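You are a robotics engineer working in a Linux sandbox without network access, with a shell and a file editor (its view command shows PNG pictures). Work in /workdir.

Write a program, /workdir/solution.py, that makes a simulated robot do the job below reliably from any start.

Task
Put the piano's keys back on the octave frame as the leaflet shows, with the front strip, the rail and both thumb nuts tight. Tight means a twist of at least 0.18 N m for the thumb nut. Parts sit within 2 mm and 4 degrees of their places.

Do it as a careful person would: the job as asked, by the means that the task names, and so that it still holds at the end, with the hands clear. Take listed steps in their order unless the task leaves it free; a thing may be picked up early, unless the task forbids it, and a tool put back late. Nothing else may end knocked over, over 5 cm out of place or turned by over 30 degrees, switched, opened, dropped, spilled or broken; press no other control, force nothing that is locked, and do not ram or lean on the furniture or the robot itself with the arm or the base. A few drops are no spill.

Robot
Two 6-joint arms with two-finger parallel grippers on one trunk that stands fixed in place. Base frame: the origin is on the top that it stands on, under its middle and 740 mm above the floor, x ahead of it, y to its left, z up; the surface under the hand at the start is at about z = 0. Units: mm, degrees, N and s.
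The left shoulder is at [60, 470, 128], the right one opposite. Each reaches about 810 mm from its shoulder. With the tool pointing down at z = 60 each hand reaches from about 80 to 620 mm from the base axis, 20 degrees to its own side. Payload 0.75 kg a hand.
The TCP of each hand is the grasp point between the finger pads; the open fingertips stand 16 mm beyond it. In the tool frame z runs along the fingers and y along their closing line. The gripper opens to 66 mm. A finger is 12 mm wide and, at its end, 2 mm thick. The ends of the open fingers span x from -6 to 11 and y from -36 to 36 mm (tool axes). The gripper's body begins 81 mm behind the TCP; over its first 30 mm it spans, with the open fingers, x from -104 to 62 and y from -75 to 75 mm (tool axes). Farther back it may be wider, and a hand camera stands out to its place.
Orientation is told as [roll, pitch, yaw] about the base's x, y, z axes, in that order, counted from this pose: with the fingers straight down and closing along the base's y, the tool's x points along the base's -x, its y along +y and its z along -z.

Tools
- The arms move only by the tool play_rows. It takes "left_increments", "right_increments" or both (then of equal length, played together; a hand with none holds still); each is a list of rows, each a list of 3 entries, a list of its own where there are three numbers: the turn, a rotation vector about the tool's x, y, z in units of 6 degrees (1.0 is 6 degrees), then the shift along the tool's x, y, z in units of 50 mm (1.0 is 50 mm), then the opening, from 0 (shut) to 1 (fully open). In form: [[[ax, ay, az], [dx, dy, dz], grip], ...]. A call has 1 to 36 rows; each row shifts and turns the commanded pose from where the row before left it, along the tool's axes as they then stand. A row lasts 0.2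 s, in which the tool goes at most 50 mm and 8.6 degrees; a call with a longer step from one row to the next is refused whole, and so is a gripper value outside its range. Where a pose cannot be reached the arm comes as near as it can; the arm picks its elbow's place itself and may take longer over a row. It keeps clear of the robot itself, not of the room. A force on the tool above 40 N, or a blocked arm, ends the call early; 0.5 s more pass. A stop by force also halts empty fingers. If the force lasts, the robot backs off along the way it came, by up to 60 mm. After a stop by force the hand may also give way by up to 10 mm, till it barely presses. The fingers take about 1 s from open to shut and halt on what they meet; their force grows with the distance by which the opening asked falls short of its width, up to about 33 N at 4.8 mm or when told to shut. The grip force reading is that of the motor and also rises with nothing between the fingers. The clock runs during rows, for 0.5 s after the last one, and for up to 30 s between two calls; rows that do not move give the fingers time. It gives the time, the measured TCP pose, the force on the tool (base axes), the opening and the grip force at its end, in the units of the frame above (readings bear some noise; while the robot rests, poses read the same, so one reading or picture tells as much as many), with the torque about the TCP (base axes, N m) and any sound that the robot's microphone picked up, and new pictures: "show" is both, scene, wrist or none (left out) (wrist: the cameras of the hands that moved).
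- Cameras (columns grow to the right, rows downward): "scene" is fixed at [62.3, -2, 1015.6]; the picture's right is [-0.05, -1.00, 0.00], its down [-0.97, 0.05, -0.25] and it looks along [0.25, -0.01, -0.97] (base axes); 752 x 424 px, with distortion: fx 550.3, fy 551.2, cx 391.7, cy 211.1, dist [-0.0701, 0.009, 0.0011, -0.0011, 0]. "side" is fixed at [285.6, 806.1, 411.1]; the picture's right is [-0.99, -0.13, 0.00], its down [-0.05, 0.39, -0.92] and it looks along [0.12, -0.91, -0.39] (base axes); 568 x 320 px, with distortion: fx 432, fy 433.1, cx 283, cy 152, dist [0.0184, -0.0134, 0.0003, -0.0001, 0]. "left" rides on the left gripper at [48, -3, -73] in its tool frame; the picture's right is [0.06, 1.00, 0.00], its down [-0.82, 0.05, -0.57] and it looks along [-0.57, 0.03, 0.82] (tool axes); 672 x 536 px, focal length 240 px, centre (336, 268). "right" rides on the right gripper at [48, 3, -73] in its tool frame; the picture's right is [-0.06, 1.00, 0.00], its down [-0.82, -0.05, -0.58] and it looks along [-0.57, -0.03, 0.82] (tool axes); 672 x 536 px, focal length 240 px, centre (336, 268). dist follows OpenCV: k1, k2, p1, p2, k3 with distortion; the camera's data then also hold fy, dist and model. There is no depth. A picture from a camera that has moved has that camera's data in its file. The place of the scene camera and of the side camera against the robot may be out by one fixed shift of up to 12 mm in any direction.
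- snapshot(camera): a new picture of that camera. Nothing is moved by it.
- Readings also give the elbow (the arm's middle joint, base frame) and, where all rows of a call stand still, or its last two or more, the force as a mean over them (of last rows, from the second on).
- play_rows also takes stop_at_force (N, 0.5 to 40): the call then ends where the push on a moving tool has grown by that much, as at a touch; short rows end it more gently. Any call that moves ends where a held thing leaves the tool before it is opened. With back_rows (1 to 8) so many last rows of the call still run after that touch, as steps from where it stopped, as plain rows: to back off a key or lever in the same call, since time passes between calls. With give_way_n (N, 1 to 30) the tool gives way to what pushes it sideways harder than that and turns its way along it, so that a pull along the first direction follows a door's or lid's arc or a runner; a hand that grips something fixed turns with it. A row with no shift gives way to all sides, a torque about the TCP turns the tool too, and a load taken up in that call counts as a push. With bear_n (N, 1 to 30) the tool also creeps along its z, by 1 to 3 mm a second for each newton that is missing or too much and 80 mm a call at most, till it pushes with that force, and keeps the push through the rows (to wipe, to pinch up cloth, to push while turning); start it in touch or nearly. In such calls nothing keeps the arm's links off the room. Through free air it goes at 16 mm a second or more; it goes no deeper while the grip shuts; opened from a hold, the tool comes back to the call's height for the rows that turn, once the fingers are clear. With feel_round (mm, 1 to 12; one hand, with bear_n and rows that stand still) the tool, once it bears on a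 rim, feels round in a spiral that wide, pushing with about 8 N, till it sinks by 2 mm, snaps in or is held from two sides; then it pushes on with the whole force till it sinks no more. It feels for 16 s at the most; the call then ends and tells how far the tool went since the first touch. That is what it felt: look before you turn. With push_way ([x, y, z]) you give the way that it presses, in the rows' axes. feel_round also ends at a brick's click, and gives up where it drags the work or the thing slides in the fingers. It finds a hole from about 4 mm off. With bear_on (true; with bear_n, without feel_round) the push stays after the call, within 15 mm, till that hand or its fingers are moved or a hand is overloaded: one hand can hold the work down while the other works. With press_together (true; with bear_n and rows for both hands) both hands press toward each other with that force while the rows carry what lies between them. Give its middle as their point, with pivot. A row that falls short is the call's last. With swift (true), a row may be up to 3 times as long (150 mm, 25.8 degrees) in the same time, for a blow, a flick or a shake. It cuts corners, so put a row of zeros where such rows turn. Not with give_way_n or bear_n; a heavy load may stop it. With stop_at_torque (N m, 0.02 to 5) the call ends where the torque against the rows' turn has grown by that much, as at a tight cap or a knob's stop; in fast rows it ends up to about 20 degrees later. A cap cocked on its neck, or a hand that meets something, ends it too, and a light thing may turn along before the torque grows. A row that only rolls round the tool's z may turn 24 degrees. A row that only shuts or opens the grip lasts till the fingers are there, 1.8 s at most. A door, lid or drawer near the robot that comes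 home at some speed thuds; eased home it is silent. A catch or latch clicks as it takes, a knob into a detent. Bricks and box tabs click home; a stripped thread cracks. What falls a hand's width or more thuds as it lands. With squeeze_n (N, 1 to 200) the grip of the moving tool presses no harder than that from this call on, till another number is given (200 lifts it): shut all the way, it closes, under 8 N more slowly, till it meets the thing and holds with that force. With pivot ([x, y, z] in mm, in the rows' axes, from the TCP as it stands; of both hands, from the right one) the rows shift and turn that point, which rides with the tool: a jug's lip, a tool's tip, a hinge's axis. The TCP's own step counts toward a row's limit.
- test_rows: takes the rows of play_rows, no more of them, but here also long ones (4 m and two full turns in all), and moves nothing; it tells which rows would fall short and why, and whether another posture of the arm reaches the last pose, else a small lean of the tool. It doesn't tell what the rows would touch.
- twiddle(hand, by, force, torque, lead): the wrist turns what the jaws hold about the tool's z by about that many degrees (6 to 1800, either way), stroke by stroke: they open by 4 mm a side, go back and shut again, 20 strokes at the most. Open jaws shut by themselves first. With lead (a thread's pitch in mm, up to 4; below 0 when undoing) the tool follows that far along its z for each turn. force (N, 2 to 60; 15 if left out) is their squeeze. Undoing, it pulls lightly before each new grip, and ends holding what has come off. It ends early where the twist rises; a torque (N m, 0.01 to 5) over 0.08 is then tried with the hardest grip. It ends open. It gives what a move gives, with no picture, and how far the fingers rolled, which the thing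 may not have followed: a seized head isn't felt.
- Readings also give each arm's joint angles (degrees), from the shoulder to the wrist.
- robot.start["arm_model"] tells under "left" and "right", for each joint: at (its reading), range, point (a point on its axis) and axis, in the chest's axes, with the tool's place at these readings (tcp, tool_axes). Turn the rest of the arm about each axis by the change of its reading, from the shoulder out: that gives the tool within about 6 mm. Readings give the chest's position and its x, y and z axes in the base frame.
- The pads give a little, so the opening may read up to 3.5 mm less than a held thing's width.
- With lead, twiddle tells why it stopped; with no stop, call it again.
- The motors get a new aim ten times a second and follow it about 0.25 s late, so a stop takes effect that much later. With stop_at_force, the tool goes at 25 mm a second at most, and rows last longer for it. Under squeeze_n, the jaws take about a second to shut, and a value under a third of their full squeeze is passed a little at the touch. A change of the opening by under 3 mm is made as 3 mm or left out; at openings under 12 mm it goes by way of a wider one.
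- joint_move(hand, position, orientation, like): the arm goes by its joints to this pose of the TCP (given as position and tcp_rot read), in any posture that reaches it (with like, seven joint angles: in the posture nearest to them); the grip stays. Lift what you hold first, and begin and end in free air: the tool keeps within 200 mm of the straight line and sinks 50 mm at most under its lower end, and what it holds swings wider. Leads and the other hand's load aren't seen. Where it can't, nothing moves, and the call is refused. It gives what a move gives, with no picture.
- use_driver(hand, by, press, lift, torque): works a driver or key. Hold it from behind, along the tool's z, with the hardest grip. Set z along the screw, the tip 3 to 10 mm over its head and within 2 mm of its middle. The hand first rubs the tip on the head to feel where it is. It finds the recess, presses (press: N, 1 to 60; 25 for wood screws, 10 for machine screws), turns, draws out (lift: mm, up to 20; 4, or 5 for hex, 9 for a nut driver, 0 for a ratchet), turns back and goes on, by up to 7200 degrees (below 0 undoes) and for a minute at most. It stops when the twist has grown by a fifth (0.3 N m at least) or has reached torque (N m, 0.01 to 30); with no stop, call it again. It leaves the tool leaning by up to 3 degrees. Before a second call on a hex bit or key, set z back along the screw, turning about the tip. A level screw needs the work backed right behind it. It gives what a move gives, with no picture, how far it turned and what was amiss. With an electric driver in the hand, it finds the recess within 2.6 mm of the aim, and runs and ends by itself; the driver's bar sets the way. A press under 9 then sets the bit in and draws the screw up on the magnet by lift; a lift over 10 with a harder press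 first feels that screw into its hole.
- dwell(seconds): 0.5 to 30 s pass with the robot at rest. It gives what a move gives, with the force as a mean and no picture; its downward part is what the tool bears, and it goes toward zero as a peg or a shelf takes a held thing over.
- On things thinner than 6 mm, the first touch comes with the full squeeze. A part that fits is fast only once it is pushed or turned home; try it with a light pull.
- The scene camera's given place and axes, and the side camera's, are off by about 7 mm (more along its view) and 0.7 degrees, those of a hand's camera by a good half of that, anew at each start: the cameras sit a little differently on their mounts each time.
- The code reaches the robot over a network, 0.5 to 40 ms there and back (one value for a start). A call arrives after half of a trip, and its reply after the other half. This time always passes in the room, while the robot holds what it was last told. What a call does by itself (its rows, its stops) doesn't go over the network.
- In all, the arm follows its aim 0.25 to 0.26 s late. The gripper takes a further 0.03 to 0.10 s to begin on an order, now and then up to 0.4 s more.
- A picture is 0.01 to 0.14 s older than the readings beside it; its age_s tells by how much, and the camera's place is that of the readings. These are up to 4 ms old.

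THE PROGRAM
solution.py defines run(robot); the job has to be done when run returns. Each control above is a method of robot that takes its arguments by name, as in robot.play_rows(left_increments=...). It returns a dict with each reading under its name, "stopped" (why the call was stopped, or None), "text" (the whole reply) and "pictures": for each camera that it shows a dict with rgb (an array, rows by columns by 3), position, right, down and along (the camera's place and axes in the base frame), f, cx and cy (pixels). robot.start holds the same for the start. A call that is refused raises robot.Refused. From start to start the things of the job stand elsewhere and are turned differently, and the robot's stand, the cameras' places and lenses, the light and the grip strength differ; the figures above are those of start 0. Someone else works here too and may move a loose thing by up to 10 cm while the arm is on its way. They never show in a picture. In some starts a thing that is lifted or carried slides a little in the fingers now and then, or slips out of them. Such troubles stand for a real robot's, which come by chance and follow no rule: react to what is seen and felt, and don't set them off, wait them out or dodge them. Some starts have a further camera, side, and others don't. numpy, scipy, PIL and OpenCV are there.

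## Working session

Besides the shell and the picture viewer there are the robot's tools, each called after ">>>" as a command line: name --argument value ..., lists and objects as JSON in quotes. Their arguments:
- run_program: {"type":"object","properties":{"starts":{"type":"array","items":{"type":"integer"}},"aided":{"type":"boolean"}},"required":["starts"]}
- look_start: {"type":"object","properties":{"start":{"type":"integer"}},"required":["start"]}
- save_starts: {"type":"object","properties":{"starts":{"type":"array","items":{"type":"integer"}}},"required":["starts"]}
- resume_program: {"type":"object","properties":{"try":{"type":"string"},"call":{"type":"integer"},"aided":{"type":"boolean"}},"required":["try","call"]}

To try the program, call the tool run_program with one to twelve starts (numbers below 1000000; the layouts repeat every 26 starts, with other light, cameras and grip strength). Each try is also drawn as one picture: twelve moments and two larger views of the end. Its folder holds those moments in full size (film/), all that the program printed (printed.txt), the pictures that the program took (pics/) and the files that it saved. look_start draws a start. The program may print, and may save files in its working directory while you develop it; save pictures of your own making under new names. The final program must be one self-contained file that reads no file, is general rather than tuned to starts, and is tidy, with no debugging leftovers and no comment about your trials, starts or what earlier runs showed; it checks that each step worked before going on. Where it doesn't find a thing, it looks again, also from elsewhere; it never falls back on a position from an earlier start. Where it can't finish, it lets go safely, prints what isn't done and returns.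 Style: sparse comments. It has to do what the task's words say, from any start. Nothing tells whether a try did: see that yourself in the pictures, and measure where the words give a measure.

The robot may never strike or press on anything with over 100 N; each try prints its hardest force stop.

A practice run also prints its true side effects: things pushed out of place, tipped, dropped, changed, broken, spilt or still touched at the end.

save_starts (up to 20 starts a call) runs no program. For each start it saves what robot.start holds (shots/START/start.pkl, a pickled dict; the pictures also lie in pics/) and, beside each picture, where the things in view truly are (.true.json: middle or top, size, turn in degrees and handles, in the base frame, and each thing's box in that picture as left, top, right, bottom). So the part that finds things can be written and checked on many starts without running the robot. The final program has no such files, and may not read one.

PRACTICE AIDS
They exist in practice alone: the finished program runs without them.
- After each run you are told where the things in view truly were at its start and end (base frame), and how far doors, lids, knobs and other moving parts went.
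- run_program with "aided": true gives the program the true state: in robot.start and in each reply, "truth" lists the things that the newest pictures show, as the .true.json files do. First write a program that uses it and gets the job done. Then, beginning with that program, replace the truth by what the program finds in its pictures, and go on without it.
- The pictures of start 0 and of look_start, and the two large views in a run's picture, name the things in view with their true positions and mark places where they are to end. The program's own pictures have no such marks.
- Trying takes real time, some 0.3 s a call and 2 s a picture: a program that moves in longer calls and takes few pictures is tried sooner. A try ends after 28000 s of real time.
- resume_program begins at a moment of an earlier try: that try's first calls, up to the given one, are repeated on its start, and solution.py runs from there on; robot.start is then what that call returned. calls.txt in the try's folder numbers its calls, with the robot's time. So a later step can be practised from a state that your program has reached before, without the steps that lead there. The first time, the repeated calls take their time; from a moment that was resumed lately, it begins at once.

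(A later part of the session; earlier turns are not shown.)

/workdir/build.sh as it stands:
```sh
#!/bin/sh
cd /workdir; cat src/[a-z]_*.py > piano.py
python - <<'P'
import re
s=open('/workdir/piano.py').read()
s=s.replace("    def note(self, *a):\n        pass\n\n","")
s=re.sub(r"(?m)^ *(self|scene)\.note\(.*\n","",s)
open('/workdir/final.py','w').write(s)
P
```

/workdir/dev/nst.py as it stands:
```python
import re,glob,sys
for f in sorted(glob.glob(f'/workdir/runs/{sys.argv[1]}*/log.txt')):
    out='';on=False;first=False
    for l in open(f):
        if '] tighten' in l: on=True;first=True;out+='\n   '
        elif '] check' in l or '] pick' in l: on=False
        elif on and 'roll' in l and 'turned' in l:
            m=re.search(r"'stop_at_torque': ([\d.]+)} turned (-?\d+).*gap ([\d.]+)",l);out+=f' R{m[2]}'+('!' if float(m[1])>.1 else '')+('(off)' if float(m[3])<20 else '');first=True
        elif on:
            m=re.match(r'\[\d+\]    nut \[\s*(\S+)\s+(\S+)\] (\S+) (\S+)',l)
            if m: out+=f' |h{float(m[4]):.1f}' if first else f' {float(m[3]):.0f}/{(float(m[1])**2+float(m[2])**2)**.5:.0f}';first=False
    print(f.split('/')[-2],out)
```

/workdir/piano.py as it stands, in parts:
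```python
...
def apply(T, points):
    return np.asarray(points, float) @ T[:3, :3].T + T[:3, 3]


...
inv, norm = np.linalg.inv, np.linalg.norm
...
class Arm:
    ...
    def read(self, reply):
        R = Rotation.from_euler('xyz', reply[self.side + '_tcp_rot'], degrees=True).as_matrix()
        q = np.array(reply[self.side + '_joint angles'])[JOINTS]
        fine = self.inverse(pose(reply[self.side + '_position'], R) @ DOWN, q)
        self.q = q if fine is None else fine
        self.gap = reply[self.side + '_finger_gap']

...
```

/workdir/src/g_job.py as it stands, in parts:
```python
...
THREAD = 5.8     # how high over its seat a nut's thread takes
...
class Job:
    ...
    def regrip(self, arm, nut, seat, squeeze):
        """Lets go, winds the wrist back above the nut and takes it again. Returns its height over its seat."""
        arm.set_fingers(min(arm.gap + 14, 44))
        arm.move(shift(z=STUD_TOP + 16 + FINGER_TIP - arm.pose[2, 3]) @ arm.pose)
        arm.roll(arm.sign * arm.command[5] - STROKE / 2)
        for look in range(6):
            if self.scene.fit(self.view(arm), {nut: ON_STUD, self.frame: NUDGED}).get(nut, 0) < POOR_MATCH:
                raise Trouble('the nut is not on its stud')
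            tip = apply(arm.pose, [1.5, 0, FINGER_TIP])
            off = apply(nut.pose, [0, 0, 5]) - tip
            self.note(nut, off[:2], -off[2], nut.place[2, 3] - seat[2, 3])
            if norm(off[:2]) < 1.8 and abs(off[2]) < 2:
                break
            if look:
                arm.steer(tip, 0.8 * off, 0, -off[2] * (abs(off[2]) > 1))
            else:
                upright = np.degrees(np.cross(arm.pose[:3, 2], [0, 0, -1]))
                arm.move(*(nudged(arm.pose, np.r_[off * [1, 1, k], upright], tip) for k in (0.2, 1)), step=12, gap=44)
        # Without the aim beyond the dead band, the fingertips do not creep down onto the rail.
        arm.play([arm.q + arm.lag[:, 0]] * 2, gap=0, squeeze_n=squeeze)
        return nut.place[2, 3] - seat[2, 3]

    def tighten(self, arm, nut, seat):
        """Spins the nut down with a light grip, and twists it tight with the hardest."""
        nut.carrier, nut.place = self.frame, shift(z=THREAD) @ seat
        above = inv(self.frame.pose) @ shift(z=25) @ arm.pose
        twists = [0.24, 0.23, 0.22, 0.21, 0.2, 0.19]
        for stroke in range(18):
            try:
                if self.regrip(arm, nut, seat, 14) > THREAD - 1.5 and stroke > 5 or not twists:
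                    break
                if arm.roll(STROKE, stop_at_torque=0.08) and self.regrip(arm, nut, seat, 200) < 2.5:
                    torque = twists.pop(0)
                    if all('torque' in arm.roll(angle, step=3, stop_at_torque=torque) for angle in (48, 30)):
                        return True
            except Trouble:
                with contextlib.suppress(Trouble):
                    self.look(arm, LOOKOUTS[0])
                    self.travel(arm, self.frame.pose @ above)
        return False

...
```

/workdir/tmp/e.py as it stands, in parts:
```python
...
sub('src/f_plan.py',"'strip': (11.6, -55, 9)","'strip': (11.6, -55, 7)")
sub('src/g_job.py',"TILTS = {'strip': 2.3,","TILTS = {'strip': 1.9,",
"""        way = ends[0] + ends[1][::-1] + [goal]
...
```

>>> run_program --starts '[521,522,532,533,534,535,536,537]'

```text
start 521: the program ran to its end; ended at 462 s after 302 calls; force stops 0; side effects: none; picture: runs/034_start521/film.png
truly, at the start (base frame, mm): octave frame middle [302.0, -30.0, 48.0], turned -93.0 degrees; red-dot key middle [338.0, 284.0, 22.0], turned -93.0 degrees; black piano key middle [307.0, -288.0, 28.0], turned -93.0 degrees; orange-dot key middle [311.0, -190.0, 22.0], turned -93.0 degrees; black piano key middle [304.0, -330.0, 28.0], turned -93.0 degrees; yellow-dot key middle [332.0, 184.0, 22.0], turned -93.0 degrees; green-dot key middle [309.0, -240.0, 22.0], turned -93.0 degrees; black piano key middle [302.0, -372.0, 28.0], turned -93.0 degrees; blue-dot key middle [341.0, 334.0, 22.0], turned -93.0 degrees; black piano key middle [426.0, -281.0, 28.0], turned -3.0 degrees; purple-dot key middle [330.0, 134.0, 22.0], turned -93.0 degrees; black piano key middle [468.0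, -283.0, 28.0], turned -3.0 degrees; pink-dot key middle [335.0, 234.0, 22.0], turned -93.0 degrees; front strip middle [485.0, 226.0, 25.0], turned -93.0 degrees; key rail middle [470.0, -39.0, 19.0], turned -93.0 degrees; thumb nut middle [212.0, 276.0, 21.0], turned -93.0 degrees
truly, at the end (base frame, mm): octave frame middle [287.0, -39.0, 48.0], turned -99.0 degrees; red-dot key middle [338.0, 284.0, 22.0], turned -93.0 degrees; black piano key middle [307.0, -288.0, 28.0], turned -93.0 degrees; orange-dot key middle [311.0, -190.0, 22.0], turned -93.0 degrees; black piano key middle [304.0, -330.0, 28.0], turned -93.0 degrees; yellow-dot key middle [332.0, 184.0, 22.0], turned -93.0 degrees; green-dot key middle [309.0, -240.0, 22.0], turned -93.0 degrees; black piano key middle [302.0, -372.0, 28.0], turned -93.0 degrees; blue-dot key middle [341.0, 334.0, 22.0], turned -93.0 degrees; black piano key middle [426.0, -281.0, 28.0], turned -3.0 degrees; purple-dot key middle [330.0, 134.0, 22.0], turned -93.0 degrees; black piano key middle [468.0, -283.0, 28.0], turned -3.0 degrees; pink-dot key middle [335.0, 234.0, 22.0], turned -93.0 degrees; front strip middle [485.0, 226.0, 25.0], turned -93.0 degrees; key rail middle [352.0, -49.0, 64.0], turned -99.0 degrees; thumb nut middle [336.0, -152.0, 80.0], turned -7.0 degrees
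ssssss|rail pLc|nut pLTc|nut pdpLTc calls 302 t 462 real 1031

start 522: the program ran to its end; ended at 445 s after 287 calls; force stops 0; side effects: none; picture: runs/034_start522/film.png
truly, at the start (base frame, mm): octave frame middle [303.0, -20.0, 48.0], turned -91.0 degrees; red-dot key middle [327.0, 294.0, 22.0], turned -91.0 degrees; black piano key middle [318.0, -278.0, 28.0], turned -91.0 degrees; orange-dot key middle [318.0, -180.0, 22.0], turned -91.0 degrees; black piano key middle [317.0, -320.0, 28.0], turned -91.0 degrees; yellow-dot key middle [326.0, 194.0, 22.0], turned -91.0 degrees; green-dot key middle [317.0, -230.0, 22.0], turned -91.0 degrees; black piano key middle [316.0, -362.0, 28.0], turned -91.0 degrees; blue-dot key middle [328.0, 344.0, 22.0], turned -91.0 degrees; black piano key middle [437.0, -267.0, 28.0], turned -1.0 degrees; purple-dot key middle [325.0, 144.0, 22.0], turned -91.0 degrees; black piano key middle [479.0, -268.0, 28.0], turned -1.0 degrees; pink-dot key middle [326.0, 244.0, 22.0], turned -91.0 degrees; front strip middle [476.0, 242.0, 25.0], turned -91.0 degrees; key rail middle [471.0, -23.0, 19.0], turned -91.0 degrees; thumb nut middle [202.0, 282.0, 21.0], turned -91.0 degrees
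truly, at the end (base frame, mm): octave frame middle [293.0, -19.0, 48.0], turned -90.0 degrees; red-dot key middle [327.0, 294.0, 22.0], turned -91.0 degrees; black piano key middle [317.0, -278.0, 28.0], turned -91.0 degrees; orange-dot key middle [318.0, -180.0, 22.0], turned -91.0 degrees; black piano key middle [317.0, -320.0, 28.0], turned -91.0 degrees; yellow-dot key middle [326.0, 194.0, 22.0], turned -91.0 degrees; green-dot key middle [317.0, -230.0, 22.0], turned -91.0 degrees; black piano key middle [316.0, -362.0, 28.0], turned -91.0 degrees; blue-dot key middle [328.0, 344.0, 22.0], turned -91.0 degrees; black piano key middle [437.0, -267.0, 28.0], turned -1.0 degrees; purple-dot key middle [325.0, 144.0, 22.0], turned -91.0 degrees; black piano key middle [479.0, -268.0, 28.0], turned -1.0 degrees; pink-dot key middle [327.0, 244.0, 22.0], turned -91.0 degrees; front strip middle [476.0, 242.0, 25.0], turned -91.0 degrees; key rail middle [359.0, -20.0, 64.0], turned -90.0 degrees; thumb nut middle [358.0, -123.0, 80.0], turned 1.0 degrees
ssssss|rail pLc|nut pLTc|nut pdpLTc calls 287 t 445 real 923

start 532: the program ran to its end; ended at 447 s after 281 calls; force stops 0; side effects: none; picture: runs/034_start532/film.png
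truly, at the start (base frame, mm): octave frame middle [298.0, -1.0, 48.0], turned -92.0 degrees; red-dot key middle [327.0, 313.0, 22.0], turned -92.0 degrees; black piano key middle [309.0, -260.0, 28.0], turned -92.0 degrees; orange-dot key middle [311.0, -162.0, 22.0], turned -92.0 degrees; black piano key middle [307.0, -302.0, 28.0], turned -92.0 degrees; yellow-dot key middle [324.0, 213.0, 22.0], turned -92.0 degrees; green-dot key middle [309.0, -212.0, 22.0], turned -92.0 degrees; black piano key middle [306.0, -344.0, 28.0], turned -92.0 degrees; blue-dot key middle [333.0, 382.0, 22.0], turned -78.0 degrees; black piano key middle [428.0, -250.0, 28.0], turned -2.0 degrees; purple-dot key middle [322.0, 163.0, 22.0], turned -92.0 degrees; black piano key middle [470.0, -251.0, 28.0], turned -2.0 degrees; pink-dot key middle [325.0, 263.0, 22.0], turned -92.0 degrees; front strip middle [475.0, 258.0, 25.0], turned -92.0 degrees; key rail middle [466.0, -7.0, 19.0], turned -92.0 degrees; thumb nut middle [202.0, 302.0, 21.0], turned -92.0 degrees
truly, at the end (base frame, mm): octave frame middle [288.0, -4.0, 48.0], turned -94.0 degrees; red-dot key middle [327.0, 313.0, 22.0], turned -92.0 degrees; black piano key middle [309.0, -260.0, 28.0], turned -92.0 degrees; orange-dot key middle [311.0, -162.0, 22.0], turned -92.0 degrees; black piano key middle [307.0, -302.0, 28.0], turned -92.0 degrees; yellow-dot key middle [324.0, 213.0, 22.0], turned -92.0 degrees; green-dot key middle [309.0, -212.0, 22.0], turned -92.0 degrees; black piano key middle [306.0, -344.0, 28.0], turned -92.0 degrees; blue-dot key middle [333.0, 382.0, 22.0], turned -78.0 degrees; black piano key middle [428.0, -250.0, 28.0], turned -2.0 degrees; purple-dot key middle [322.0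, 163.0, 22.0], turned -92.0 degrees; black piano key middle [470.0, -251.0, 28.0], turned -2.0 degrees; pink-dot key middle [325.0, 263.0, 22.0], turned -92.0 degrees; front strip middle [475.0, 258.0, 25.0], turned -92.0 degrees; key rail middle [354.0, -9.0, 64.0], turned -94.0 degrees; thumb nut middle [347.0, -113.0, 80.0], turned 64.0 degrees
ssssss|rail pLc|nut pLTc|nut pdpLTc calls 281 t 447 real 934

start 533: the program ran to its end; ended at 616 s after 379 calls; force stops 0; side effects: none; picture: runs/034_start533/film.png
truly, at the start (base frame, mm): octave frame middle [266.0, 24.0, 48.0], turned -96.0 degrees; red-dot key middle [316.0, 336.0, 22.0], turned -96.0 degrees; black piano key middle [259.0, -235.0, 28.0], turned -96.0 degrees; orange-dot key middle [268.0, -137.0, 22.0], turned -96.0 degrees; black piano key middle [255.0, -276.0, 28.0], turned -96.0 degrees; yellow-dot key middle [306.0, 236.0, 22.0], turned -96.0 degrees; green-dot key middle [263.0, -187.0, 22.0], turned -96.0 degrees; black piano key middle [251.0, -318.0, 28.0], turned -96.0 degrees; blue-dot key middle [321.0, 385.0, 22.0], turned -96.0 degrees; black piano key middle [379.0, -233.0, 28.0], turned -6.0 degrees; purple-dot key middle [301.0, 186.0, 22.0], turned -96.0 degrees; black piano key middle [421.0, -237.0, 28.0], turned -6.0 degrees; pink-dot key middle [311.0, 286.0, 22.0], turned -96.0 degrees; front strip middle [460.0, 271.0, 25.0], turned -96.0 degrees; key rail middle [433.0, 7.0, 19.0], turned -96.0 degrees; thumb nut middle [190.0, 333.0, 21.0], turned -96.0 degrees
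truly, at the end (base frame, mm): octave frame middle [266.0, 22.0, 48.0], turned -97.0 degrees; red-dot key middle [316.0, 336.0, 22.0], turned -96.0 degrees; black piano key middle [259.0, -235.0, 28.0], turned -96.0 degrees; orange-dot key middle [268.0, -137.0, 22.0], turned -96.0 degrees; black piano key middle [255.0, -276.0, 28.0], turned -96.0 degrees; yellow-dot key middle [307.0, 237.0, 22.0], turned -95.0 degrees; green-dot key middle [263.0, -187.0, 22.0], turned -96.0 degrees; black piano key middle [251.0, -318.0, 28.0], turned -96.0 degrees; blue-dot key middle [321.0, 385.0, 22.0], turned -96.0 degrees; black piano key middle [379.0, -233.0, 28.0], turned -6.0 degrees; purple-dot key middle [301.0, 186.0, 22.0], turned -96.0 degrees; black piano key middle [421.0, -237.0, 28.0], turned -6.0 degrees; pink-dot key middle [311.0, 286.0, 22.0], turned -96.0 degrees; front strip middle [460.0, 271.0, 25.0], turned -96.0 degrees; key rail middle [331.0, 14.0, 64.0], turned -96.0 degrees; thumb nut middle [319.0, -89.0, 80.0], turned 42.0 degrees
ssssss|rail pLLc|nut pL<80:the left arm st hand): the held th>spLLLLTc|nut pdpL<238:the right arm ht hand): the held t>sEKsEKspLTc calls 379 t 616 real 1301

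start 534: the program ran to its end; ended at 466 s after 290 calls; force stops 0; side effects: none; picture: runs/034_start534/film.png
truly, at the start (base frame, mm): octave frame middle [299.0, -21.0, 48.0], turned -94.0 degrees; red-dot key middle [339.0, 292.0, 22.0], turned -94.0 degrees; black piano key middle [301.0, -280.0, 28.0], turned -94.0 degrees; orange-dot key middle [306.0, -182.0, 22.0], turned -94.0 degrees; black piano key middle [298.0, -322.0, 28.0], turned -94.0 degrees; yellow-dot key middle [332.0, 192.0, 22.0], turned -94.0 degrees; green-dot key middle [303.0, -232.0, 22.0], turned -94.0 degrees; black piano key middle [295.0, -364.0, 28.0], turned -94.0 degrees; blue-dot key middle [342.0, 342.0, 22.0], turned -94.0 degrees; black piano key middle [420.0, -274.0, 28.0], turned -4.0 degrees; purple-dot key middle [328.0, 142.0, 22.0], turned -94.0 degrees; black piano key middle [462.0, -277.0, 28.0], turned -4.0 degrees; pink-dot key middle [335.0, 242.0, 22.0], turned -94.0 degrees; front strip middle [485.0, 232.0, 25.0], turned -94.0 degrees; key rail middle [467.0, -32.0, 19.0], turned -94.0 degrees; thumb nut middle [213.0, 286.0, 21.0], turned -94.0 degrees
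truly, at the end (base frame, mm): octave frame middle [303.0, -19.0, 48.0], turned -92.0 degrees; red-dot key middle [339.0, 292.0, 22.0], turned -94.0 degrees; black piano key middle [301.0, -280.0, 28.0], turned -94.0 degrees; orange-dot key middle [307.0, -182.0, 22.0], turned -94.0 degrees; black piano key middle [298.0, -322.0, 28.0], turned -94.0 degrees; yellow-dot key middle [332.0, 192.0, 22.0], turned -94.0 degrees; green-dot key middle [303.0, -232.0, 22.0], turned -94.0 degrees; black piano key middle [295.0, -364.0, 28.0], turned -94.0 degrees; blue-dot key middle [342.0, 342.0, 22.0], turned -94.0 degrees; black piano key middle [421.0, -274.0, 28.0], turned -4.0 degrees; purple-dot key middle [329.0, 142.0, 22.0], turned -94.0 degrees; black piano key middle [462.0, -277.0, 28.0], turned -4.0 degrees; pink-dot key middle [335.0, 242.0, 22.0], turned -94.0 degrees; front strip middle [485.0, 232.0, 25.0], turned -94.0 degrees; key rail middle [368.0, -22.0, 64.0], turned -93.0 degrees; thumb nut middle [365.0, -126.0, 80.0], turned 63.0 degrees
ssssss|rail pLc|nut pLTc|nut pdpLTc calls 290 t 466 real 1026

start 535: the program ran to its end; ended at 423 s after 252 calls; force stops 0; side effects: none; picture: runs/034_start535/film.png
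truly, at the start (base frame, mm): octave frame middle [300.0, 20.0, 48.0], turned -89.0 degrees; red-dot key middle [312.0, 336.0, 22.0], turned -89.0 degrees; black piano key middle [324.0, -237.0, 28.0], turned -89.0 degrees; orange-dot key middle [321.0, -139.0, 22.0], turned -89.0 degrees; black piano key middle [324.0, -279.0, 28.0], turned -89.0 degrees; yellow-dot key middle [314.0, 236.0, 22.0], turned -89.0 degrees; green-dot key middle [322.0, -189.0, 22.0], turned -89.0 degrees; black piano key middle [325.0, -321.0, 28.0], turned -89.0 degrees; blue-dot key middle [311.0, 386.0, 22.0], turned -89.0 degrees; black piano key middle [442.0, -221.0, 28.0], turned 1.0 degrees; purple-dot key middle [315.0, 186.0, 22.0], turned -89.0 degrees; black piano key middle [484.0, -220.0, 28.0], turned 1.0 degrees; pink-dot key middle [313.0, 286.0, 22.0], turned -89.0 degrees; front strip middle [463.0, 288.0, 25.0], turned -89.0 degrees; key rail middle [468.0, 24.0, 19.0], turned -89.0 degrees; thumb nut middle [177.0, 324.0, 21.0], turned 68.0 degrees
truly, at the end (base frame, mm): octave frame middle [296.0, 22.0, 48.0], turned -88.0 degrees; red-dot key middle [312.0, 336.0, 22.0], turned -89.0 degrees; black piano key middle [323.0, -237.0, 28.0], turned -89.0 degrees; orange-dot key middle [321.0, -139.0, 22.0], turned -89.0 degrees; black piano key middle [324.0, -279.0, 28.0], turned -89.0 degrees; yellow-dot key middle [314.0, 236.0, 22.0], turned -89.0 degrees; green-dot key middle [322.0, -189.0, 22.0], turned -89.0 degrees; black piano key middle [325.0, -321.0, 28.0], turned -89.0 degrees; blue-dot key middle [311.0, 386.0, 22.0], turned -89.0 degrees; black piano key middle [442.0, -221.0, 28.0], turned 1.0 degrees; purple-dot key middle [315.0, 186.0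, 22.0], turned -89.0 degrees; black piano key middle [484.0, -220.0, 28.0], turned 1.0 degrees; pink-dot key middle [313.0, 286.0, 22.0], turned -89.0 degrees; front strip middle [463.0, 289.0, 25.0], turned -89.0 degrees; key rail middle [361.0, 24.0, 64.0], turned -88.0 degrees; thumb nut middle [365.0, -80.0, 80.0], turned 138.0 degrees
ssssss|rail pLc|nut pLTc|nut pdpLTc calls 252 t 423 real 908

start 536: the program ran to its end; ended at 430 s after 271 calls; force stops 0; side effects: none; picture: runs/034_start536/film.png
truly, at the start (base frame, mm): octave frame middle [279.0, 58.0, 48.0], turned -95.0 degrees; red-dot key middle [325.0, 371.0, 22.0], turned -95.0 degrees; black piano key middle [275.0, -200.0, 28.0], turned -95.0 degrees; orange-dot key middle [283.0, -103.0, 22.0], turned -95.0 degrees; black piano key middle [271.0, -242.0, 28.0], turned -95.0 degrees; yellow-dot key middle [316.0, 271.0, 22.0], turned -95.0 degrees; green-dot key middle [278.0, -152.0, 22.0], turned -95.0 degrees; black piano key middle [268.0, -284.0, 28.0], turned -95.0 degrees; blue-dot key middle [329.0, 420.0, 22.0], turned -95.0 degrees; black piano key middle [395.0, -197.0, 28.0], turned -5.0 degrees; purple-dot key middle [311.0, 221.0, 22.0], turned -95.0 degrees; black piano key middle [437.0, -200.0, 28.0], turned -5.0 degrees; pink-dot key middle [320.0, 321.0, 22.0], turned -95.0 degrees; front strip middle [470.0, 308.0, 25.0], turned -95.0 degrees; key rail middle [446.0, 44.0, 19.0], turned -95.0 degrees; thumb nut middle [199.0, 367.0, 21.0], turned -95.0 degrees
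truly, at the end (base frame, mm): octave frame middle [274.0, 57.0, 48.0], turned -95.0 degrees; red-dot key middle [325.0, 371.0, 22.0], turned -95.0 degrees; black piano key middle [275.0, -200.0, 28.0], turned -95.0 degrees; orange-dot key middle [283.0, -102.0, 22.0], turned -95.0 degrees; black piano key middle [271.0, -242.0, 28.0], turned -95.0 degrees; yellow-dot key middle [316.0, 271.0, 22.0], turned -95.0 degrees; green-dot key middle [278.0, -152.0, 22.0], turned -95.0 degrees; black piano key middle [268.0, -284.0, 28.0], turned -95.0 degrees; blue-dot key middle [329.0, 420.0, 22.0], turned -95.0 degrees; black piano key middle [395.0, -197.0, 28.0], turned -5.0 degrees; purple-dot key middle [311.0, 221.0, 22.0], turned -95.0 degrees; black piano key middle [437.0, -200.0, 28.0], turned -5.0 degrees; pink-dot key middle [320.0, 321.0, 22.0], turned -95.0 degrees; front strip middle [470.0, 308.0, 25.0], turned -95.0 degrees; key rail middle [339.0, 51.0, 64.0], turned -95.0 degrees; thumb nut middle [330.0, -53.0, 80.0], turned 56.0 degrees
ssssss|rail pLc|nut pLTc|nut pdpLTc calls 271 t 430 real 868

start 537: the program ran to its end; ended at 458 s after 261 calls; force stops 0; side effects: none; picture: runs/034_start537/film.png
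truly, at the start (base frame, mm): octave frame middle [287.0, -19.0, 48.0], turned -89.0 degrees; red-dot key middle [301.0, 296.0, 22.0], turned -89.0 degrees; black piano key middle [310.0, -277.0, 28.0], turned -89.0 degrees; orange-dot key middle [308.0, -179.0, 22.0], turned -89.0 degrees; black piano key middle [311.0, -319.0, 28.0], turned -89.0 degrees; yellow-dot key middle [302.0, 196.0, 22.0], turned -89.0 degrees; green-dot key middle [309.0, -229.0, 22.0], turned -89.0 degrees; black piano key middle [312.0, -361.0, 28.0], turned -89.0 degrees; blue-dot key middle [300.0, 346.0, 22.0], turned -89.0 degrees; black piano key middle [429.0, -261.0, 28.0], turned 1.0 degrees; purple-dot key middle [303.0, 146.0, 22.0], turned -89.0 degrees; black piano key middle [471.0, -260.0, 28.0], turned 1.0 degrees; pink-dot key middle [301.0, 246.0, 22.0], turned -89.0 degrees; front strip middle [468.0, 247.0, 25.0], turned 91.0 degrees; key rail middle [455.0, -16.0, 19.0], turned -89.0 degrees; thumb nut middle [176.0, 279.0, 21.0], turned -89.0 degrees
truly, at the end (base frame, mm): octave frame middle [278.0, -21.0, 48.0], turned -90.0 degrees; red-dot key middle [300.0, 296.0, 22.0], turned -89.0 degrees; black piano key middle [310.0, -277.0, 28.0], turned -89.0 degrees; orange-dot key middle [308.0, -179.0, 22.0], turned -89.0 degrees; black piano key middle [311.0, -319.0, 28.0], turned -89.0 degrees; yellow-dot key middle [302.0, 196.0, 22.0], turned -89.0 degrees; green-dot key middle [309.0, -229.0, 22.0], turned -89.0 degrees; black piano key middle [312.0, -361.0, 28.0], turned -89.0 degrees; blue-dot key middle [300.0, 346.0, 22.0], turned -89.0 degrees; black piano key middle [429.0, -261.0, 28.0], turned 1.0 degrees; purple-dot key middle [303.0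, 146.0, 22.0], turned -89.0 degrees; black piano key middle [471.0, -260.0, 28.0], turned 1.0 degrees; pink-dot key middle [301.0, 246.0, 22.0], turned -89.0 degrees; front strip middle [468.0, 247.0, 25.0], turned 91.0 degrees; key rail middle [344.0, -23.0, 64.0], turned -91.0 degrees; thumb nut middle [343.0, -126.0, 80.0], turned 69.0 degrees
ssssss|rail pLc|nut pLTc|nut pdpLTc calls 261 t 458 real 1007
```

```bash
cd /workdir && python dev/nst.py 034 && awk '/\] tighten/{n++} n==1' runs/034_start521/log.txt | awk '/\] check/{exit} {print}' | sed 's/ off \[[^]]*\]//; s/  */ /g; s/| fr.*fz/fz/' | cut -c1-130 | head -60
```

```text
034_start521 
    |h6.1 2/1 -1/1 R319 |h5.1 1/2 0/2 -1/1 R319 |h4.2 1/1 R319 |h3.6 3/2 -2/1 R320 |h2.6 0/1 R320 |h2.0 -0/0 R319 |h1.1 0/2 R275 |h-0.1 2/4 -1/2 -1/0 R9! R2!
    |h5.7 1/3 -0/2 R319 |h5.2 2/3 -1/1 R319 |h4.5 -0/3 -1/2 -2/1 R319 |h3.8 0/6 -1/2 -2/2 -2/2 R319 |h3.0 1/5 0/2 R319 |h2.1 -0/5 -3/3 -4/3 -3/2 -2/1 R319 |h1.2 1/4 -1/2 -2/1 R270 |h0.6 -0/5 -2/2 -2/2 -2/2 -2/2 R14! R2!
034_start522 
    |h5.9 1/1 R319 |h5.1 0/0 R319 |h4.4 2/1 R319 |h3.4 1/1 R319 |h2.8 2/1 -1/1 R319 |h1.8 -1/1 R319 |h1.1 2/1 -0/1 R292 |h0.3 0/1 R23! R3!
    |h5.5 1/2 -2/3 -2/1 -2/1 -2/2 R319 |h4.9 0/3 -1/2 -2/1 R319 |h4.1 0/3 -0/1 R319 |h3.4 1/1 R319 |h2.5 -0/4 -2/2 -2/2 -2/0 -2/1 R319 |h1.6 2/3 -2/2 R319 |h0.8 -1/3 -2/2 -3/2 -3/2 -3/2 R275 |h0.1 -1/1 R4! R2!
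034_start532 
    |h6.4 2/3 1/2 0/1 R319 |h5.4 1/2 1/1 R319 |h4.6 2/1 0/1 R319 |h3.8 1/1 R319 |h3.0 1/0 R320 |h2.1 2/1 R319 |h1.4 -0/1 R286 |h0.5 2/2 R17! R3!
    |h5.8 -1/1 R319 |h5.4 -0/1 R319 |h4.6 1/1 R319 |h3.8 0/2 -1/2 R320 |h3.0 1/3 -1/2 R319 |h2.3 1/4 -3/3 -3/2 -2/1 R319 |h1.3 -1/5 -1/3 -2/1 R298 |h0.6 2/2 -1/2 R4! R2!
034_start533 
    |h7.0 3/2 -0/0 R319 |h5.7 1/1 R319 |h5.2 1/0 R319 |h4.4 1/1 R319 |h3.8 -1/0 R319 |h2.8 2/2 R319 |h2.0 1/1 R264 |h1.6 2/1 R6! R1!
    |h5.6 -0/3 -1/1 R319 |h4.7 0/2 -1/2 R319 |h3.6 -0/2 R319 |h2.8 1/2 -0/0 R319 |h1.8 -0/2 R319 |h1.0 -0/1 R319 |h0.3 1/2 0/1 R279 |h-0.5 -0/2 -1/1 R18! R2!
034_start534 
    |h5.8 2/1 0/1 R320 |h5.3 2/1 R319 |h4.5 1/0 R319 |h3.4 1/0 R319 |h2.7 0/1 R319 |h1.9 1/1 R319 |h0.8 2/1 R263 |h0.3 1/1 R47! |h0.1 1/1 R2 |h0.0 0/0 R3! R1!
    |h4.9 1/4 -1/1 R319 |h4.2 -0/3 -2/2 R319 |h3.3 -0/3 -1/1 R319 |h2.6 1/3 -2/1 R319 |h1.8 0/3 -1/1 R319 |h1.1 1/3 0/1 R319 |h-0.1 1/3 -2/1 R304 |h-0.7 -1/4 -2/2 -2/1 -2/2 -1/2 R32! R2!
034_start535 
    |h5.9 3/1 -1/1 R319 |h5.2 2/1 -0/0 R319 |h4.4 1/1 R319 |h3.5 0/1 R319 |h2.6 1/1 R319 |h1.7 1/1 R319 |h0.8 0/1 R276 |h0.1 1/1 R15! R3!
    |h5.0 1/1 R320 |h4.1 1/1 R319 |h3.5 0/2 -0/1 R319 |h2.4 -1/2 -2/1 R319 |h1.7 1/2 R319 |h0.9 0/1 R319 |h-0.1 -1/1 R273 |h-0.6 -0/1 R8! R2!
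034_start536 
    |h6.3 0/1 R319 |h5.6 -1/2 R320 |h4.9 0/1 R319 |h3.8 -0/0 R319 |h3.0 1/1 R319 |h2.3 -0/1 R319 |h1.2 0/1 R252 |h0.4 1/1 R40! R2!
    |h5.0 0/1 R319 |h4.1 -0/2 R319 |h3.1 1/1 R319 |h2.5 1/1 R319 |h1.8 0/5 -2/1 -2/2 -2/3 -2/2 R320 |h1.0 -0/4 -3/2 -3/2 -3/1 -0/0 R319 |h0.2 -2/3 -2/2 R280 |h-0.2 1/1 R3! R2!
034_start537 
    |h6.3 1/1 R319 |h5.6 0/1 R319 |h4.8 -1/1 R319 |h4.0 0/0 R319 |h3.0 -0/1 R320 |h1.9 1/2 R319 |h1.1 1/1 R272 |h0.6 -0/0 R12! R2!
    |h5.5 0/2 -1/1 R319 |h4.9 1/1 R319 |h4.3 -1/3 -1/1 R320 |h3.6 2/2 R319 |h2.8 1/1 R319 |h1.9 0/2 -1/2 R320 |h0.9 -0/3 -1/1 R294 |h0.1 1/2 R27! R2!
[69] tighten left nut t=106
[73] fit l fr 0.85 nut 0.92 [368.4 66.4 120.9] F [297.3 -33.9] -3.9 0.4s
[73] nut [1.7 0.4] 23.28 6.11 fz -1.5
[75] fit l fr 0.88 nut 0.91 [371.4 67.5 99.8] F [297.3 -33.9] -4.0 0.4s
[75] nut [-1.0 -0.5] 2.36 5.98 fz 2.1
[77] fit l fr 0.87 nut 0.94 [369.7 67.3 96.3] F [297.3 -33.8] -4.0 0.4s
[77] nut [ 0.8 -0.1] -1.06 5.83 fz 3.4
[79] roll 320 {'stop_at_torque': 0.08} turned 319 gap 25.2 tq 0.12 grip 14.9
[83] fit l fr 0.85 nut 0.93 [369.2 67.8 117.5] F [296.9 -33.2] -3.4 0.4s
[83] nut [0.1 0.8] 20.94 5.11 fz -2.2
[85] fit l fr 0.89 nut 0.93 [368.5 70.7 97.2] F [296.9 -33.2] -3.6 0.4s
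[85] nut [ 0.6 -2.4] 0.74 4.97 fz 2.7
[87] fit l fr 0.88 nut 0.92 [368.5 70.2 96.5] F [296.8 -33.2] -3.5 0.4s
[87] nut [ 0.4 -1.9] 0.05 4.91 fz 0.7
[89] fit l fr 0.90 nut 0.92 [368.4 68.5 95.3] F [296.9 -33.2] -3.5 0.4s
[89] nut [ 0.6 -0.0] -1.07 4.86 fz 0.5
[91] roll 320 {'stop_at_torque': 0.08} turned 319 gap 25.2 tq 0.09 grip 14.6
[95] fit l fr 0.84 nut 0.91 [369.3 67.8 119.5] F [297.3 -33.3] -3.3 0.4s
[95] nut [-0.2 0.9] 23.79 4.21 fz -1.1
[97] fit l fr 0.88 nut 0.89 [368.5 68.8 95.9] F [296.9 -32.9] -3.5 0.4s
[97] nut [ 0.5 -0.2] 0.61 3.83 fz 2.0
[99] roll 320 {'stop_at_torque': 0.08} turned 319 gap 25.2 tq 0.13 grip 14.0
[103] fit l fr 0.84 nut 0.92 [368.2 68.0 118.9] F [296.3 -32.4] -3.1 0.4s
[103] nut [-0.4 1.8] 23.76 3.63 fz -1.9
[105] fit l fr 0.87 nut 0.90 [366.5 68.4 97.3] F [296.3 -32.2] -3.1 0.4s
[105] nut [1.2 1.5] 2.54 3.25 fz 2.4
[107] fit l fr 0.86 nut 0.90 [367.1 69.0 93.0] F [296.5 -32.4] -3.1 0.4s
[107] nut [0.8 0.5] -1.6 3.14 fz 1.2
[109] roll 320 {'stop_at_torque': 0.08} turned 320 gap 25.2 tq 0.14 grip 14.3
[113] fit l fr 0.76 nut 0.92 [368.8 68.7 118.5] F [296.5 -32.3] -3.0 0.4s
[113] nut [-1.1 1.1] 24.39 2.59 fz -2.1
[115] fit l fr 0.87 nut 0.93 [367.1 69.2 94.1] F [296.3 -32.1] -3.0 0.4s
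[115] nut [0.5 0.6] 0.08 2.5 fz 1.4
[117] roll 320 {'stop_at_torque': 0.08} turned 320 gap 25.2 tq 0.09 grip 13.6
[121] fit l fr 0.80 nut 0.92 [368.4 69.7 117.7] F [296.3 -32.1] -2.7 0.4s
[121] nut [-1.2 0.7] 24.21 1.96 fz -1.0
[123] fit l fr 0.88 nut 0.86 [366.8 70.9 92.9] F [296.1 -31.8] -2.8 0.4s
[123] nut [ 0.2 -0.4] -0.29 1.73 fz 2.3
[125] roll 320 {'stop_at_torque': 0.08} turned 319 gap 25.2 tq 0.08 grip 14.1
[129] fit l fr 0.84 nut 0.88 [366.8 70.7 118.3] F [295.9 -31.4] -2.5 0.4s
[129] nut [-0.5 0.7] 25.75 1.09 fz -1.0
[131] fit l fr 0.85 nut 0.93 [366.1 73.0 92.2] F [295.8 -31.2] -2.5 0.4s
[131] nut [ 0.0 -1.6] 0.05 0.65 fz 1.8
[134] roll 320 {'stop_at_torque': 0.08} turned 275 pped: stopped in row 14 (left hand): the torque grew b gap 25.6 tq -0.25 grip 1
[138] fit l fr 0.80 nut 0.92 [365.3 71.0 120.6] F [295.1 -30.6] -2.0 0.4s
[138] nut [-0.7 1.9] 29.17 -0.06 fz -1.2
[140] fit l fr 0.86 nut 0.91 [361.2 70.5 93.7] F [295.1 -30.4] -2.1 0.4s
[140] nut [3.6 2.3] 2.27 -0.08 fz 3.2
[142] fit l fr 0.87 nut 0.77 [362.9 72.0 90.2] F [295.2 -30.6] -2.1 0.4s
[142] nut [1.8 0.5] -1.35 -0.0 fz 2.1
[144] fit l fr 0.90 nut 0.83 [364.3 72.6 89.9] F [295.2 -30.6] -2.1 0.4s
[144] nut [ 0.2 -0.1] -1.4 -0.18 fz 2.4
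[147] roll 48 {'step': 3, 'stop_at_torque': 0.24} turned 9 pped: stopped in row 4 (left hand): the torque grew by gap 25.2 tq -0.0
[149] roll 30 {'step': 3, 'stop_at_torque': 0.24} turned 2 pped: stopped in row 3 (left hand): the torque grew by gap 25.2 tq -0.1
```

```bash
cd /workdir && grep -a -v "joints allow" runs/034_start533/log.txt | awk -F'[][]' '/^\[/ && $2>=66 && $2<=150' | sed 's/  */ /g; s/| fr.*fz/fz/; s/\[ /[/g' | cut -c1-190 | head -90
```

```text
[66] fit l fr 0.80 rail 0.78 hand [-64.8 -0.4 6.8] [0.4 -0.4 0.2] [343.6 70.6 101.9] off [0.3 -0.0 0.1 2.6 -3.8 -1.6] F [270.8 18.9] -6.7 0.3s
[66] rail [23.0 21.6] [-0.2 0.7 -0.2 0.3] [-1.2 -0.3 -3.0] 0 fz 2.2
[68] fit l fr 0.81 rail 0.80 hand [-64.8 -0.4 6.8] [0.4 -0.4 0.2] [343.0 70.5 98.0] off [0.3 0.0 0.1 2.6 -3.8 -1.5] F [270.7 19.0] -6.7 0.3s
[68] rail [19.2 17.6] [-0.0 -0.0 -0.0 -0.3] [-0.9 -0.3 -3.3] 0 fz 2.1
[71] check left rail t=98
[72] fit l fr 0.81 rail 0.94 [341.5 71.4 118.9] off [0.3 -0.0 0.1 2.6 -3.8 -1.5] F [270.7 19.0] -6.7 0.4s
[72] rail check 0.94 [[0.5 -0.9 2.2] [0.5 -0.2 0.1]] fz -2.4
[72] install nut t=98
[72] pick left nut t=98
[74] fit l fr 0.60 nut 0.97 [200.6 261.6 91.7] off [0.2 0.4 -0.2 2.3 -3.9 -1.6] F [270.6 18.7] -6.6 0.3s
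[76] fit l fr 0.56 nut 0.91 [197.3 261.9 59.6] off [0.2 0.5 -0.3 2.3 -3.9 -1.5] F [270.6 18.8] -6.6 0.2s
[78] fit l fr 0.00 nut 0.78 [196.9 261.9 33.5] off [0.2 0.5 -0.4 2.2 -3.9 -1.4] F [270.8 19.0] -6.7 0.2s
[79] lower left nut (0, 0) t=108
[80] !! stopped in row 12 (left hand): the held thing left the tool; the commanded pose is now the measured one ['stopped in row 12 (left hand): the held thing left the tool; the commanded p
[80] TROUBLE in lower the left arm stopped: stopped in row 12 (left hand): the held thing left the tool; the commanded pose is now the measured one
[81] survey left (np.float64(204.78314664540392), np.float64(235.67202769986548), 240, np.float64(-1.2391573322701959)) t=112
[83] fit l fr 0.80 [202.6 238.5 237.2] off [0.3 0.4 -0.1 2.1 -3.9 -1.6] F [270.7 18.8] -6.6 0.3s
[83] pick left nut t=115
[85] fit l fr 0.78 nut 0.95 [204.7 225.8 88.4] off [0.2 0.5 -0.3 2.1 -3.8 -1.6] F [270.7 18.9] -6.7 0.3s
[87] fit l fr 0.56 nut 0.93 [203.8 227.0 60.6] off [0.2 0.5 -0.4 2.1 -3.8 -1.6] F [270.7 19.0] -6.7 0.2s
[89] fit l fr 0.54 nut 0.65 [203.5 227.6 33.8] off [0.2 0.5 -0.4 2.2 -3.8 -1.6] F [270.7 19.0] -6.7 0.2s
[90] lower left nut (0, 0) t=124
[93] fit l fr 0.69 nut 0.61 hand [-0.4 -0.1 4.2] [0.1 -0.5 -0.0] [339.0 117.2 124.2] off [0.1 -0.1 0.1 2.8 -3.4 -1.7] F [270.9 18.9] -6.7 0.4s
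[93] fit l fr 0.70 nut 0.95 hand [-1.1 -0.1 1.8] [0.0 -5.4 0.0] [339.1 117.2 124.2] off [0.1 -0.1 0.1 2.8 -3.4 -1.8] F [270.9 18.9] -6.7 0.4s
[95] fit l fr 0.55 nut 0.95 hand [-1.1 -0.1 1.8] [0.0 -5.6 0.0] [343.8 115.0 104.9] off [0.2 -0.0 0.2 2.8 -3.4 -1.7] F [270.9 18.8] -6.7 0.3s
[95] fit l fr 0.53 nut 0.95 hand [-1.5 -0.1 2.3] [0.0 -6.8 0.0] [343.7 115.0 104.8] off [0.2 -0.0 0.2 2.8 -3.5 -1.7] F [270.9 18.8] -6.7 0.3s
[95] nut [17.1] [-0.4 -0.1 -0.4 -0.1] [0.0 0.0 0.0] 5.8 fz 2.4
[97] fit l fr 0.55 nut 0.94 hand [-1.1 -0.1 1.8] [0.0 -5.7 0.0] [344.6 113.9 102.3] off [0.2 -0.0 0.2 2.8 -3.5 -1.7] F [270.9 18.8] -6.7 0.3s
[97] fit l fr 0.55 nut 0.94 hand [-1.3 -0.1 2.0] [-0.0 -6.4 0.0] [344.6 113.9 102.3] off [0.2 -0.0 0.2 2.8 -3.5 -1.7] F [270.9 18.8] -6.7 0.3s
[97] nut [14.6] [-1.5 0.9 -1.5 0.9] [-1.1 1.1 -4.5] 5.8 fz 7.0
[99] fit l fr 0.56 nut 0.94 hand [-1.1 -0.1 1.8] [0.0 -5.8 0.0] [344.8 113.8 102.2] off [0.2 -0.0 0.2 2.8 -3.5 -1.7] F [270.8 18.8] -6.7 0.3s
[99] fit l fr 0.56 nut 0.94 hand [-1.6 -0.1 2.3] [0.1 -6.9 0.0] [344.8 113.8 102.2] off [0.2 -0.0 0.2 2.8 -3.5 -1.7] F [270.8 18.8] -6.7 0.3s
[99] nut [14.5] [-1.6 1.1 -1.6 1.1] [-2.2 1.9 -4.4] 5.8 fz 7.1
[101] fit l fr 0.52 nut 0.94 hand [-1.1 -0.1 1.8] [0.0 -5.9 0.0] [344.9 113.8 102.1] off [0.2 -0.0 0.2 2.8 -3.5 -1.7] F [270.9 18.8] -6.7 0.3s
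[101] fit l fr 0.51 nut 0.94 hand [-1.3 -0.1 1.9] [0.0 -6.4 0.0] [344.9 113.8 102.1] off [0.2 -0.0 0.2 2.8 -3.5 -1.7] F [270.9 18.8] -6.7 0.4s
[101] nut [14.4] [-1.7 1.1 -1.7 1.1] [-3.3 2.5 -4.2] 5.8 fz 7.3
[103] fit l fr 0.54 nut 0.94 hand [-1.2 -0.1 1.8] [0.0 -6.0 0.0] [344.8 114.0 102.2] off [0.2 -0.1 0.2 2.8 -3.5 -1.7] F [270.9 18.8] -6.7 0.3s
[103] fit l fr 0.54 nut 0.93 hand [-1.4 -0.1 2.0] [-0.0 -6.7 0.0] [344.8 113.9 102.2] off [0.2 -0.1 0.2 2.8 -3.5 -1.7] F [270.9 18.8] -6.7 0.3s
[103] nut [14.5] [-1.5 0.9 -1.5 0.9] [-4.3 3.1 -4.3] 5.8 fz 5.5
[103] lower left nut (0, 0) t=144
[105] fit l fr 0.81 nut 0.96 hand [-1.2 -0.1 1.9] [0.0 -6.1 0.0] [342.7 116.7 118.3] off [0.2 -0.1 0.2 2.8 -3.5 -1.7] F [270.8 18.7] -6.7 0.4s
[107] fit l fr 0.58 nut 0.94 hand [-1.2 -0.1 1.9] [0.0 -6.2 0.0] [343.5 112.3 111.7] off [0.2 -0.1 0.2 2.8 -3.5 -1.7] F [270.8 18.7] -6.7 0.3s
[107] fit l fr 0.58 nut 0.94 hand [-1.5 0.0 2.2] [0.2 -6.9 0.0] [343.5 112.3 111.7] off [0.2 -0.1 0.2 2.8 -3.5 -1.7] F [270.8 18.7] -6.7 0.3s
[109] fit l fr 0.59 nut 0.93 hand [-1.3 -0.1 1.9] [0.0 -6.3 0.0] [343.1 114.3 108.7] off [0.2 -0.0 0.2 2.8 -3.5 -1.7] F [270.8 18.7] -6.7 0.3s
[109] fit l fr 0.59 nut 0.93 hand [-1.5 -0.1 2.1] [0.1 -6.8 0.0] [343.2 114.3 108.6] off [0.2 -0.0 0.2 2.8 -3.5 -1.7] F [270.8 18.7] -6.7 0.3s
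[109] nut [20.9] [0.1 0.7 0.1 0.7] [0.0 0.0 0.0] 5.8 fz 2.3
[111] fit l fr 0.54 nut 0.94 hand [-1.3 -0.1 1.9] [0.0 -6.4 0.0] [344.1 113.7 102.1] off [0.2 -0.1 0.2 2.8 -3.5 -1.7] F [270.8 18.7] -6.7 0.3s
[111] fit l fr 0.53 nut 0.94 hand [-1.6 -0.1 2.2] [-0.0 -7.1 0.0] [344.1 113.7 102.1] off [0.2 -0.1 0.2 2.8 -3.5 -1.7] F [270.8 18.7] -6.7 0.3s
[111] nut [14.4] [-1.0 1.2 -1.0 1.2] [-1.1 1.1 -4.1] 5.8 fz 9.6
[113] fit l fr 0.56 nut 0.94 hand [-1.3 -0.1 1.9] [0.0 -6.5 0.0] [344.2 113.7 102.1] off [0.2 -0.0 0.2 2.8 -3.5 -1.7] F [270.8 18.7] -6.7 0.3s
[113] fit l fr 0.57 nut 0.94 hand [-1.6 -0.1 2.1] [0.0 -7.1 0.0] [344.3 113.7 102.0] off [0.2 -0.0 0.2 2.8 -3.5 -1.7] F [270.8 18.7] -6.7 0.3s
[113] nut [14.4] [-1.2 1.3 -1.2 1.3] [-1.7 2.0 -4.1] 5.8 fz 10.2
[115] fit l fr 0.54 nut 0.94 hand [-1.3 -0.1 1.9] [0.0 -6.5 0.0] [344.5 113.7 102.1] off [0.2 -0.0 0.2 2.8 -3.5 -1.7] F [270.8 18.7] -6.7 0.3s
[115] fit l fr 0.54 nut 0.94 hand [-1.6 -0.1 2.2] [0.0 -7.2 0.0] [344.5 113.7 102.1] off [0.2 -0.0 0.2 2.8 -3.5 -1.7] F [270.8 18.7] -6.7 0.3s
[115] nut [14.4] [-1.4 1.3 -1.4 1.3] [-2.5 2.9 -4.2] 5.8 fz 6.2
[117] fit l fr 0.54 nut 0.94 hand [-1.3 -0.1 1.9] [0.0 -6.5 0.0] [344.5 113.8 102.0] off [0.2 -0.0 0.2 2.8 -3.5 -1.7] F [270.8 18.7] -6.7 0.3s
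[117] fit l fr 0.54 nut 0.94 hand [-1.6 -0.1 2.2] [-0.0 -7.2 0.0] [344.5 113.8 102.0] off [0.2 -0.0 0.2 2.8 -3.5 -1.7] F [270.8 18.7] -6.7 0.4s
[117] nut [14.3] [-1.4 1.2 -1.4 1.2] [-3.3 3.6 -4.1] 5.8 fz 7.6
[117] lower left nut (1.2, 0) t=158
[119] fit l fr 0.82 nut 0.94 hand [-1.4 -0.1 2.0] [0.0 -6.5 0.0] [342.2 116.2 122.3] off [0.2 -0.0 0.2 2.8 -3.5 -1.7] F [270.8 18.6] -6.7 0.4s
[121] fit l fr 0.59 nut 0.94 hand [-1.4 -0.1 2.0] [0.0 -6.6 0.0] [342.7 113.7 109.6] off [0.2 -0.0 0.2 2.8 -3.5 -1.7] F [270.8 18.6] -6.7 0.3s
[121] fit l fr 0.59 nut 0.93 hand [-1.6 -0.1 2.2] [0.1 -7.1 0.0] [342.7 113.7 109.6] off [0.2 -0.0 0.2 2.8 -3.5 -1.7] F [270.8 18.6] -6.7 0.4s
[121] nut [21.7] [-0.7 1.4 -0.7 1.4] [0.0 0.0 0.0] 5.8 fz 2.4
[123] fit l fr 0.58 nut 0.94 hand [-1.4 -0.1 2.0] [0.0 -6.6 0.0] [342.2 114.7 102.5] off [0.2 -0.0 0.2 2.8 -3.5 -1.7] F [270.8 18.6] -6.7 0.3s
[123] fit l fr 0.57 nut 0.94 hand [-1.6 -0.1 2.2] [0.1 -7.1 0.0] [342.2 114.7 102.5] off [0.2 -0.0 0.2 2.8 -3.5 -1.7] F [270.8 18.6] -6.7 0.4s
[123] nut [14.7] [-0.0 0.4 -0.0 0.4] [0.2 0.1 -0.7] 5.8 fz 3.6
[125] fit l fr 0.54 nut 0.94 hand [-1.4 -0.1 2.0] [0.0 -6.7 0.0] [343.3 114.1 102.2] off [0.2 -0.0 0.2 2.8 -3.5 -1.7] F [270.8 18.6] -6.7 0.3s
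[125] fit l fr 0.55 nut 0.94 hand [-1.7 -0.1 2.3] [0.0 -7.4 0.0] [343.3 114.0 102.2] off [0.2 -0.0 0.2 2.8 -3.5 -1.7] F [270.8 18.6] -6.7 0.4s
[125] nut [14.4] [-1.3 0.9 -1.3 0.9] [-1.0 0.9 -5.0] 5.8 fz 11.7
[127] fit l fr 0.57 nut 0.94 hand [-1.4 -0.1 2.0] [0.0 -6.8 0.0] [343.6 113.8 102.2] off [0.2 -0.0 0.2 2.8 -3.5 -1.7] F [270.8 18.6] -6.7 0.3s
[127] fit l fr 0.57 nut 0.94 hand [-1.6 -0.1 2.2] [-0.1 -7.3 0.0] [343.6 113.8 102.2] off [0.2 -0.0 0.2 2.8 -3.5 -1.7] F [270.8 18.6] -6.7 0.4s
[127] nut [14.4] [-1.7 1.2 -1.7 1.2] [-2.1 1.9 -5.1] 5.8 fz 8.8
[129] fit l fr 0.60 nut 0.94 hand [-1.4 -0.1 2.0] [0.0 -6.7 0.0] [343.7 113.8 102.1] off [0.2 -0.0 0.2 2.8 -3.5 -1.7] F [270.8 18.6] -6.7 0.3s
[129] fit l fr 0.60 nut 0.94 hand [-1.5 -0.1 2.0] [0.0 -7.0 0.0] [343.7 113.8 102.1] off [0.2 -0.0 0.2 2.8 -3.5 -1.7] F [270.8 18.6] -6.7 0.4s
[129] nut [14.4] [-1.7 1.1 -1.7 1.1] [-3.2 2.7 -5.1] 5.8 fz 8.4
[131] fit l fr 0.58 nut 0.94 hand [-1.4 -0.1 2.0] [0.0 -6.8 0.0] [343.6 114.1 102.1] off [0.2 -0.0 0.2 2.8 -3.5 -1.7] F [270.8 18.6] -6.7 0.3s
[131] fit l fr 0.57 nut 0.94 hand [-1.6 -0.1 2.2] [0.0 -7.3 0.0] [343.6 114.0 102.1] off [0.2 -0.0 0.2 2.8 -3.5 -1.7] F [270.8 18.6] -6.7 0.4s
[131] nut [14.4] [-1.6 0.9 -1.6 0.9] [-4.1 3.3 -5.2] 5.8 fz 5.1
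[131] lower left nut (-1.2, 0) t=170
[133] fit l fr 0.81 nut 0.94 hand [-1.5 -0.1 2.1] [0.0 -6.8 0.0] [344.5 115.0 123.7] off [0.2 -0.1 0.2 2.8 -3.5 -1.7] F [270.7 18.6] -6.7 0.4s
[135] fit l fr 0.58 nut 0.93 hand [-1.5 -0.1 2.1] [0.0 -6.8 0.0] [344.8 115.0 108.7] off [0.2 -0.0 0.2 2.8 -3.5 -1.7] F [270.7 18.6] -6.7 0.3s
[135] fit l fr 0.58 nut 0.93 hand [-1.5 -0.1 2.2] [-0.0 -7.0 0.0] [344.8 115.0 108.7] off [0.2 -0.0 0.2 2.8 -3.5 -1.7] F [270.7 18.6] -6.7 0.3s
[135] nut [20.8] [-0.3 -0.4 -0.3 -0.4] [0.0 0.0 0.0] 5.8 fz 1.7
[137] fit l fr 0.55 nut 0.96 hand [-1.5 -0.1 2.1] [0.0 -6.8 0.0] [345.6 114.3 99.0] off [0.2 -0.0 0.2 2.8 -3.5 -1.7] F [270.7 18.6] -6.7 0.3s
[137] fit l fr 0.55 nut 0.95 hand [-2.0 -0.1 2.8] [-0.1 -8.1 0.0] [345.6 114.3 98.9] off [0.2 -0.0 0.2 2.8 -3.5 -1.7] F [270.7 18.6] -6.7 0.4s
[137] nut [11.1] [-1.2 0.3 -1.2 0.3] [-1.2 0.7 -1.3] 5.8 fz 2.4
[139] fit l fr 0.56 nut 0.96 hand [-1.5 -0.1 2.1] [0.0 -6.8 0.0] [345.6 114.4 98.6] off [0.3 -0.0 0.2 2.8 -3.5 -1.7] F [270.7 18.6] -6.7 0.3s
[139] fit l fr 0.56 nut 0.96 hand [-1.9 -0.2 2.6] [-0.1 -7.7 0.0] [345.6 114.4 98.6] off [0.3 -0.0 0.2 2.8 -3.5 -1.7] F [270.7 18.6] -6.7 0.4s
[139] nut [10.7] [-1.2 0.1 -1.2 0.1] [-1.9 0.9 -1.0] 5.8 fz 1.0
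[141] fit l fr 0.51 nut 0.96 hand [-1.6 -0.1 2.1] [0.0 -6.5 0.0] [345.3 114.5 97.3] off [0.2 -0.0 0.2 2.8 -3.5 -1.7] F [270.7 18.6] -6.7 0.3s
```

```bash
cd /workdir && python - <<'P'
s=open('src/g_job.py').read()
s=s.replace("apply(nut.pose, [0, 0, 5]) - tip","apply(nut.pose, [0, 0, 5.5]) - tip").replace("if norm(off[:2]) < 1.8 and abs(off[2]) < 2:","if norm(off[:2]) < 2 and abs(off[2]) < 2.5:").replace("self.regrip(arm, nut, seat, 200) < 2.5:","self.regrip(arm, nut, seat, 200) < THREAD - 2.5:")
open('src/g_job.py','w').write(s)
P
./build.sh; cp dev/full.py solution.py
```

```text
(no output)
```

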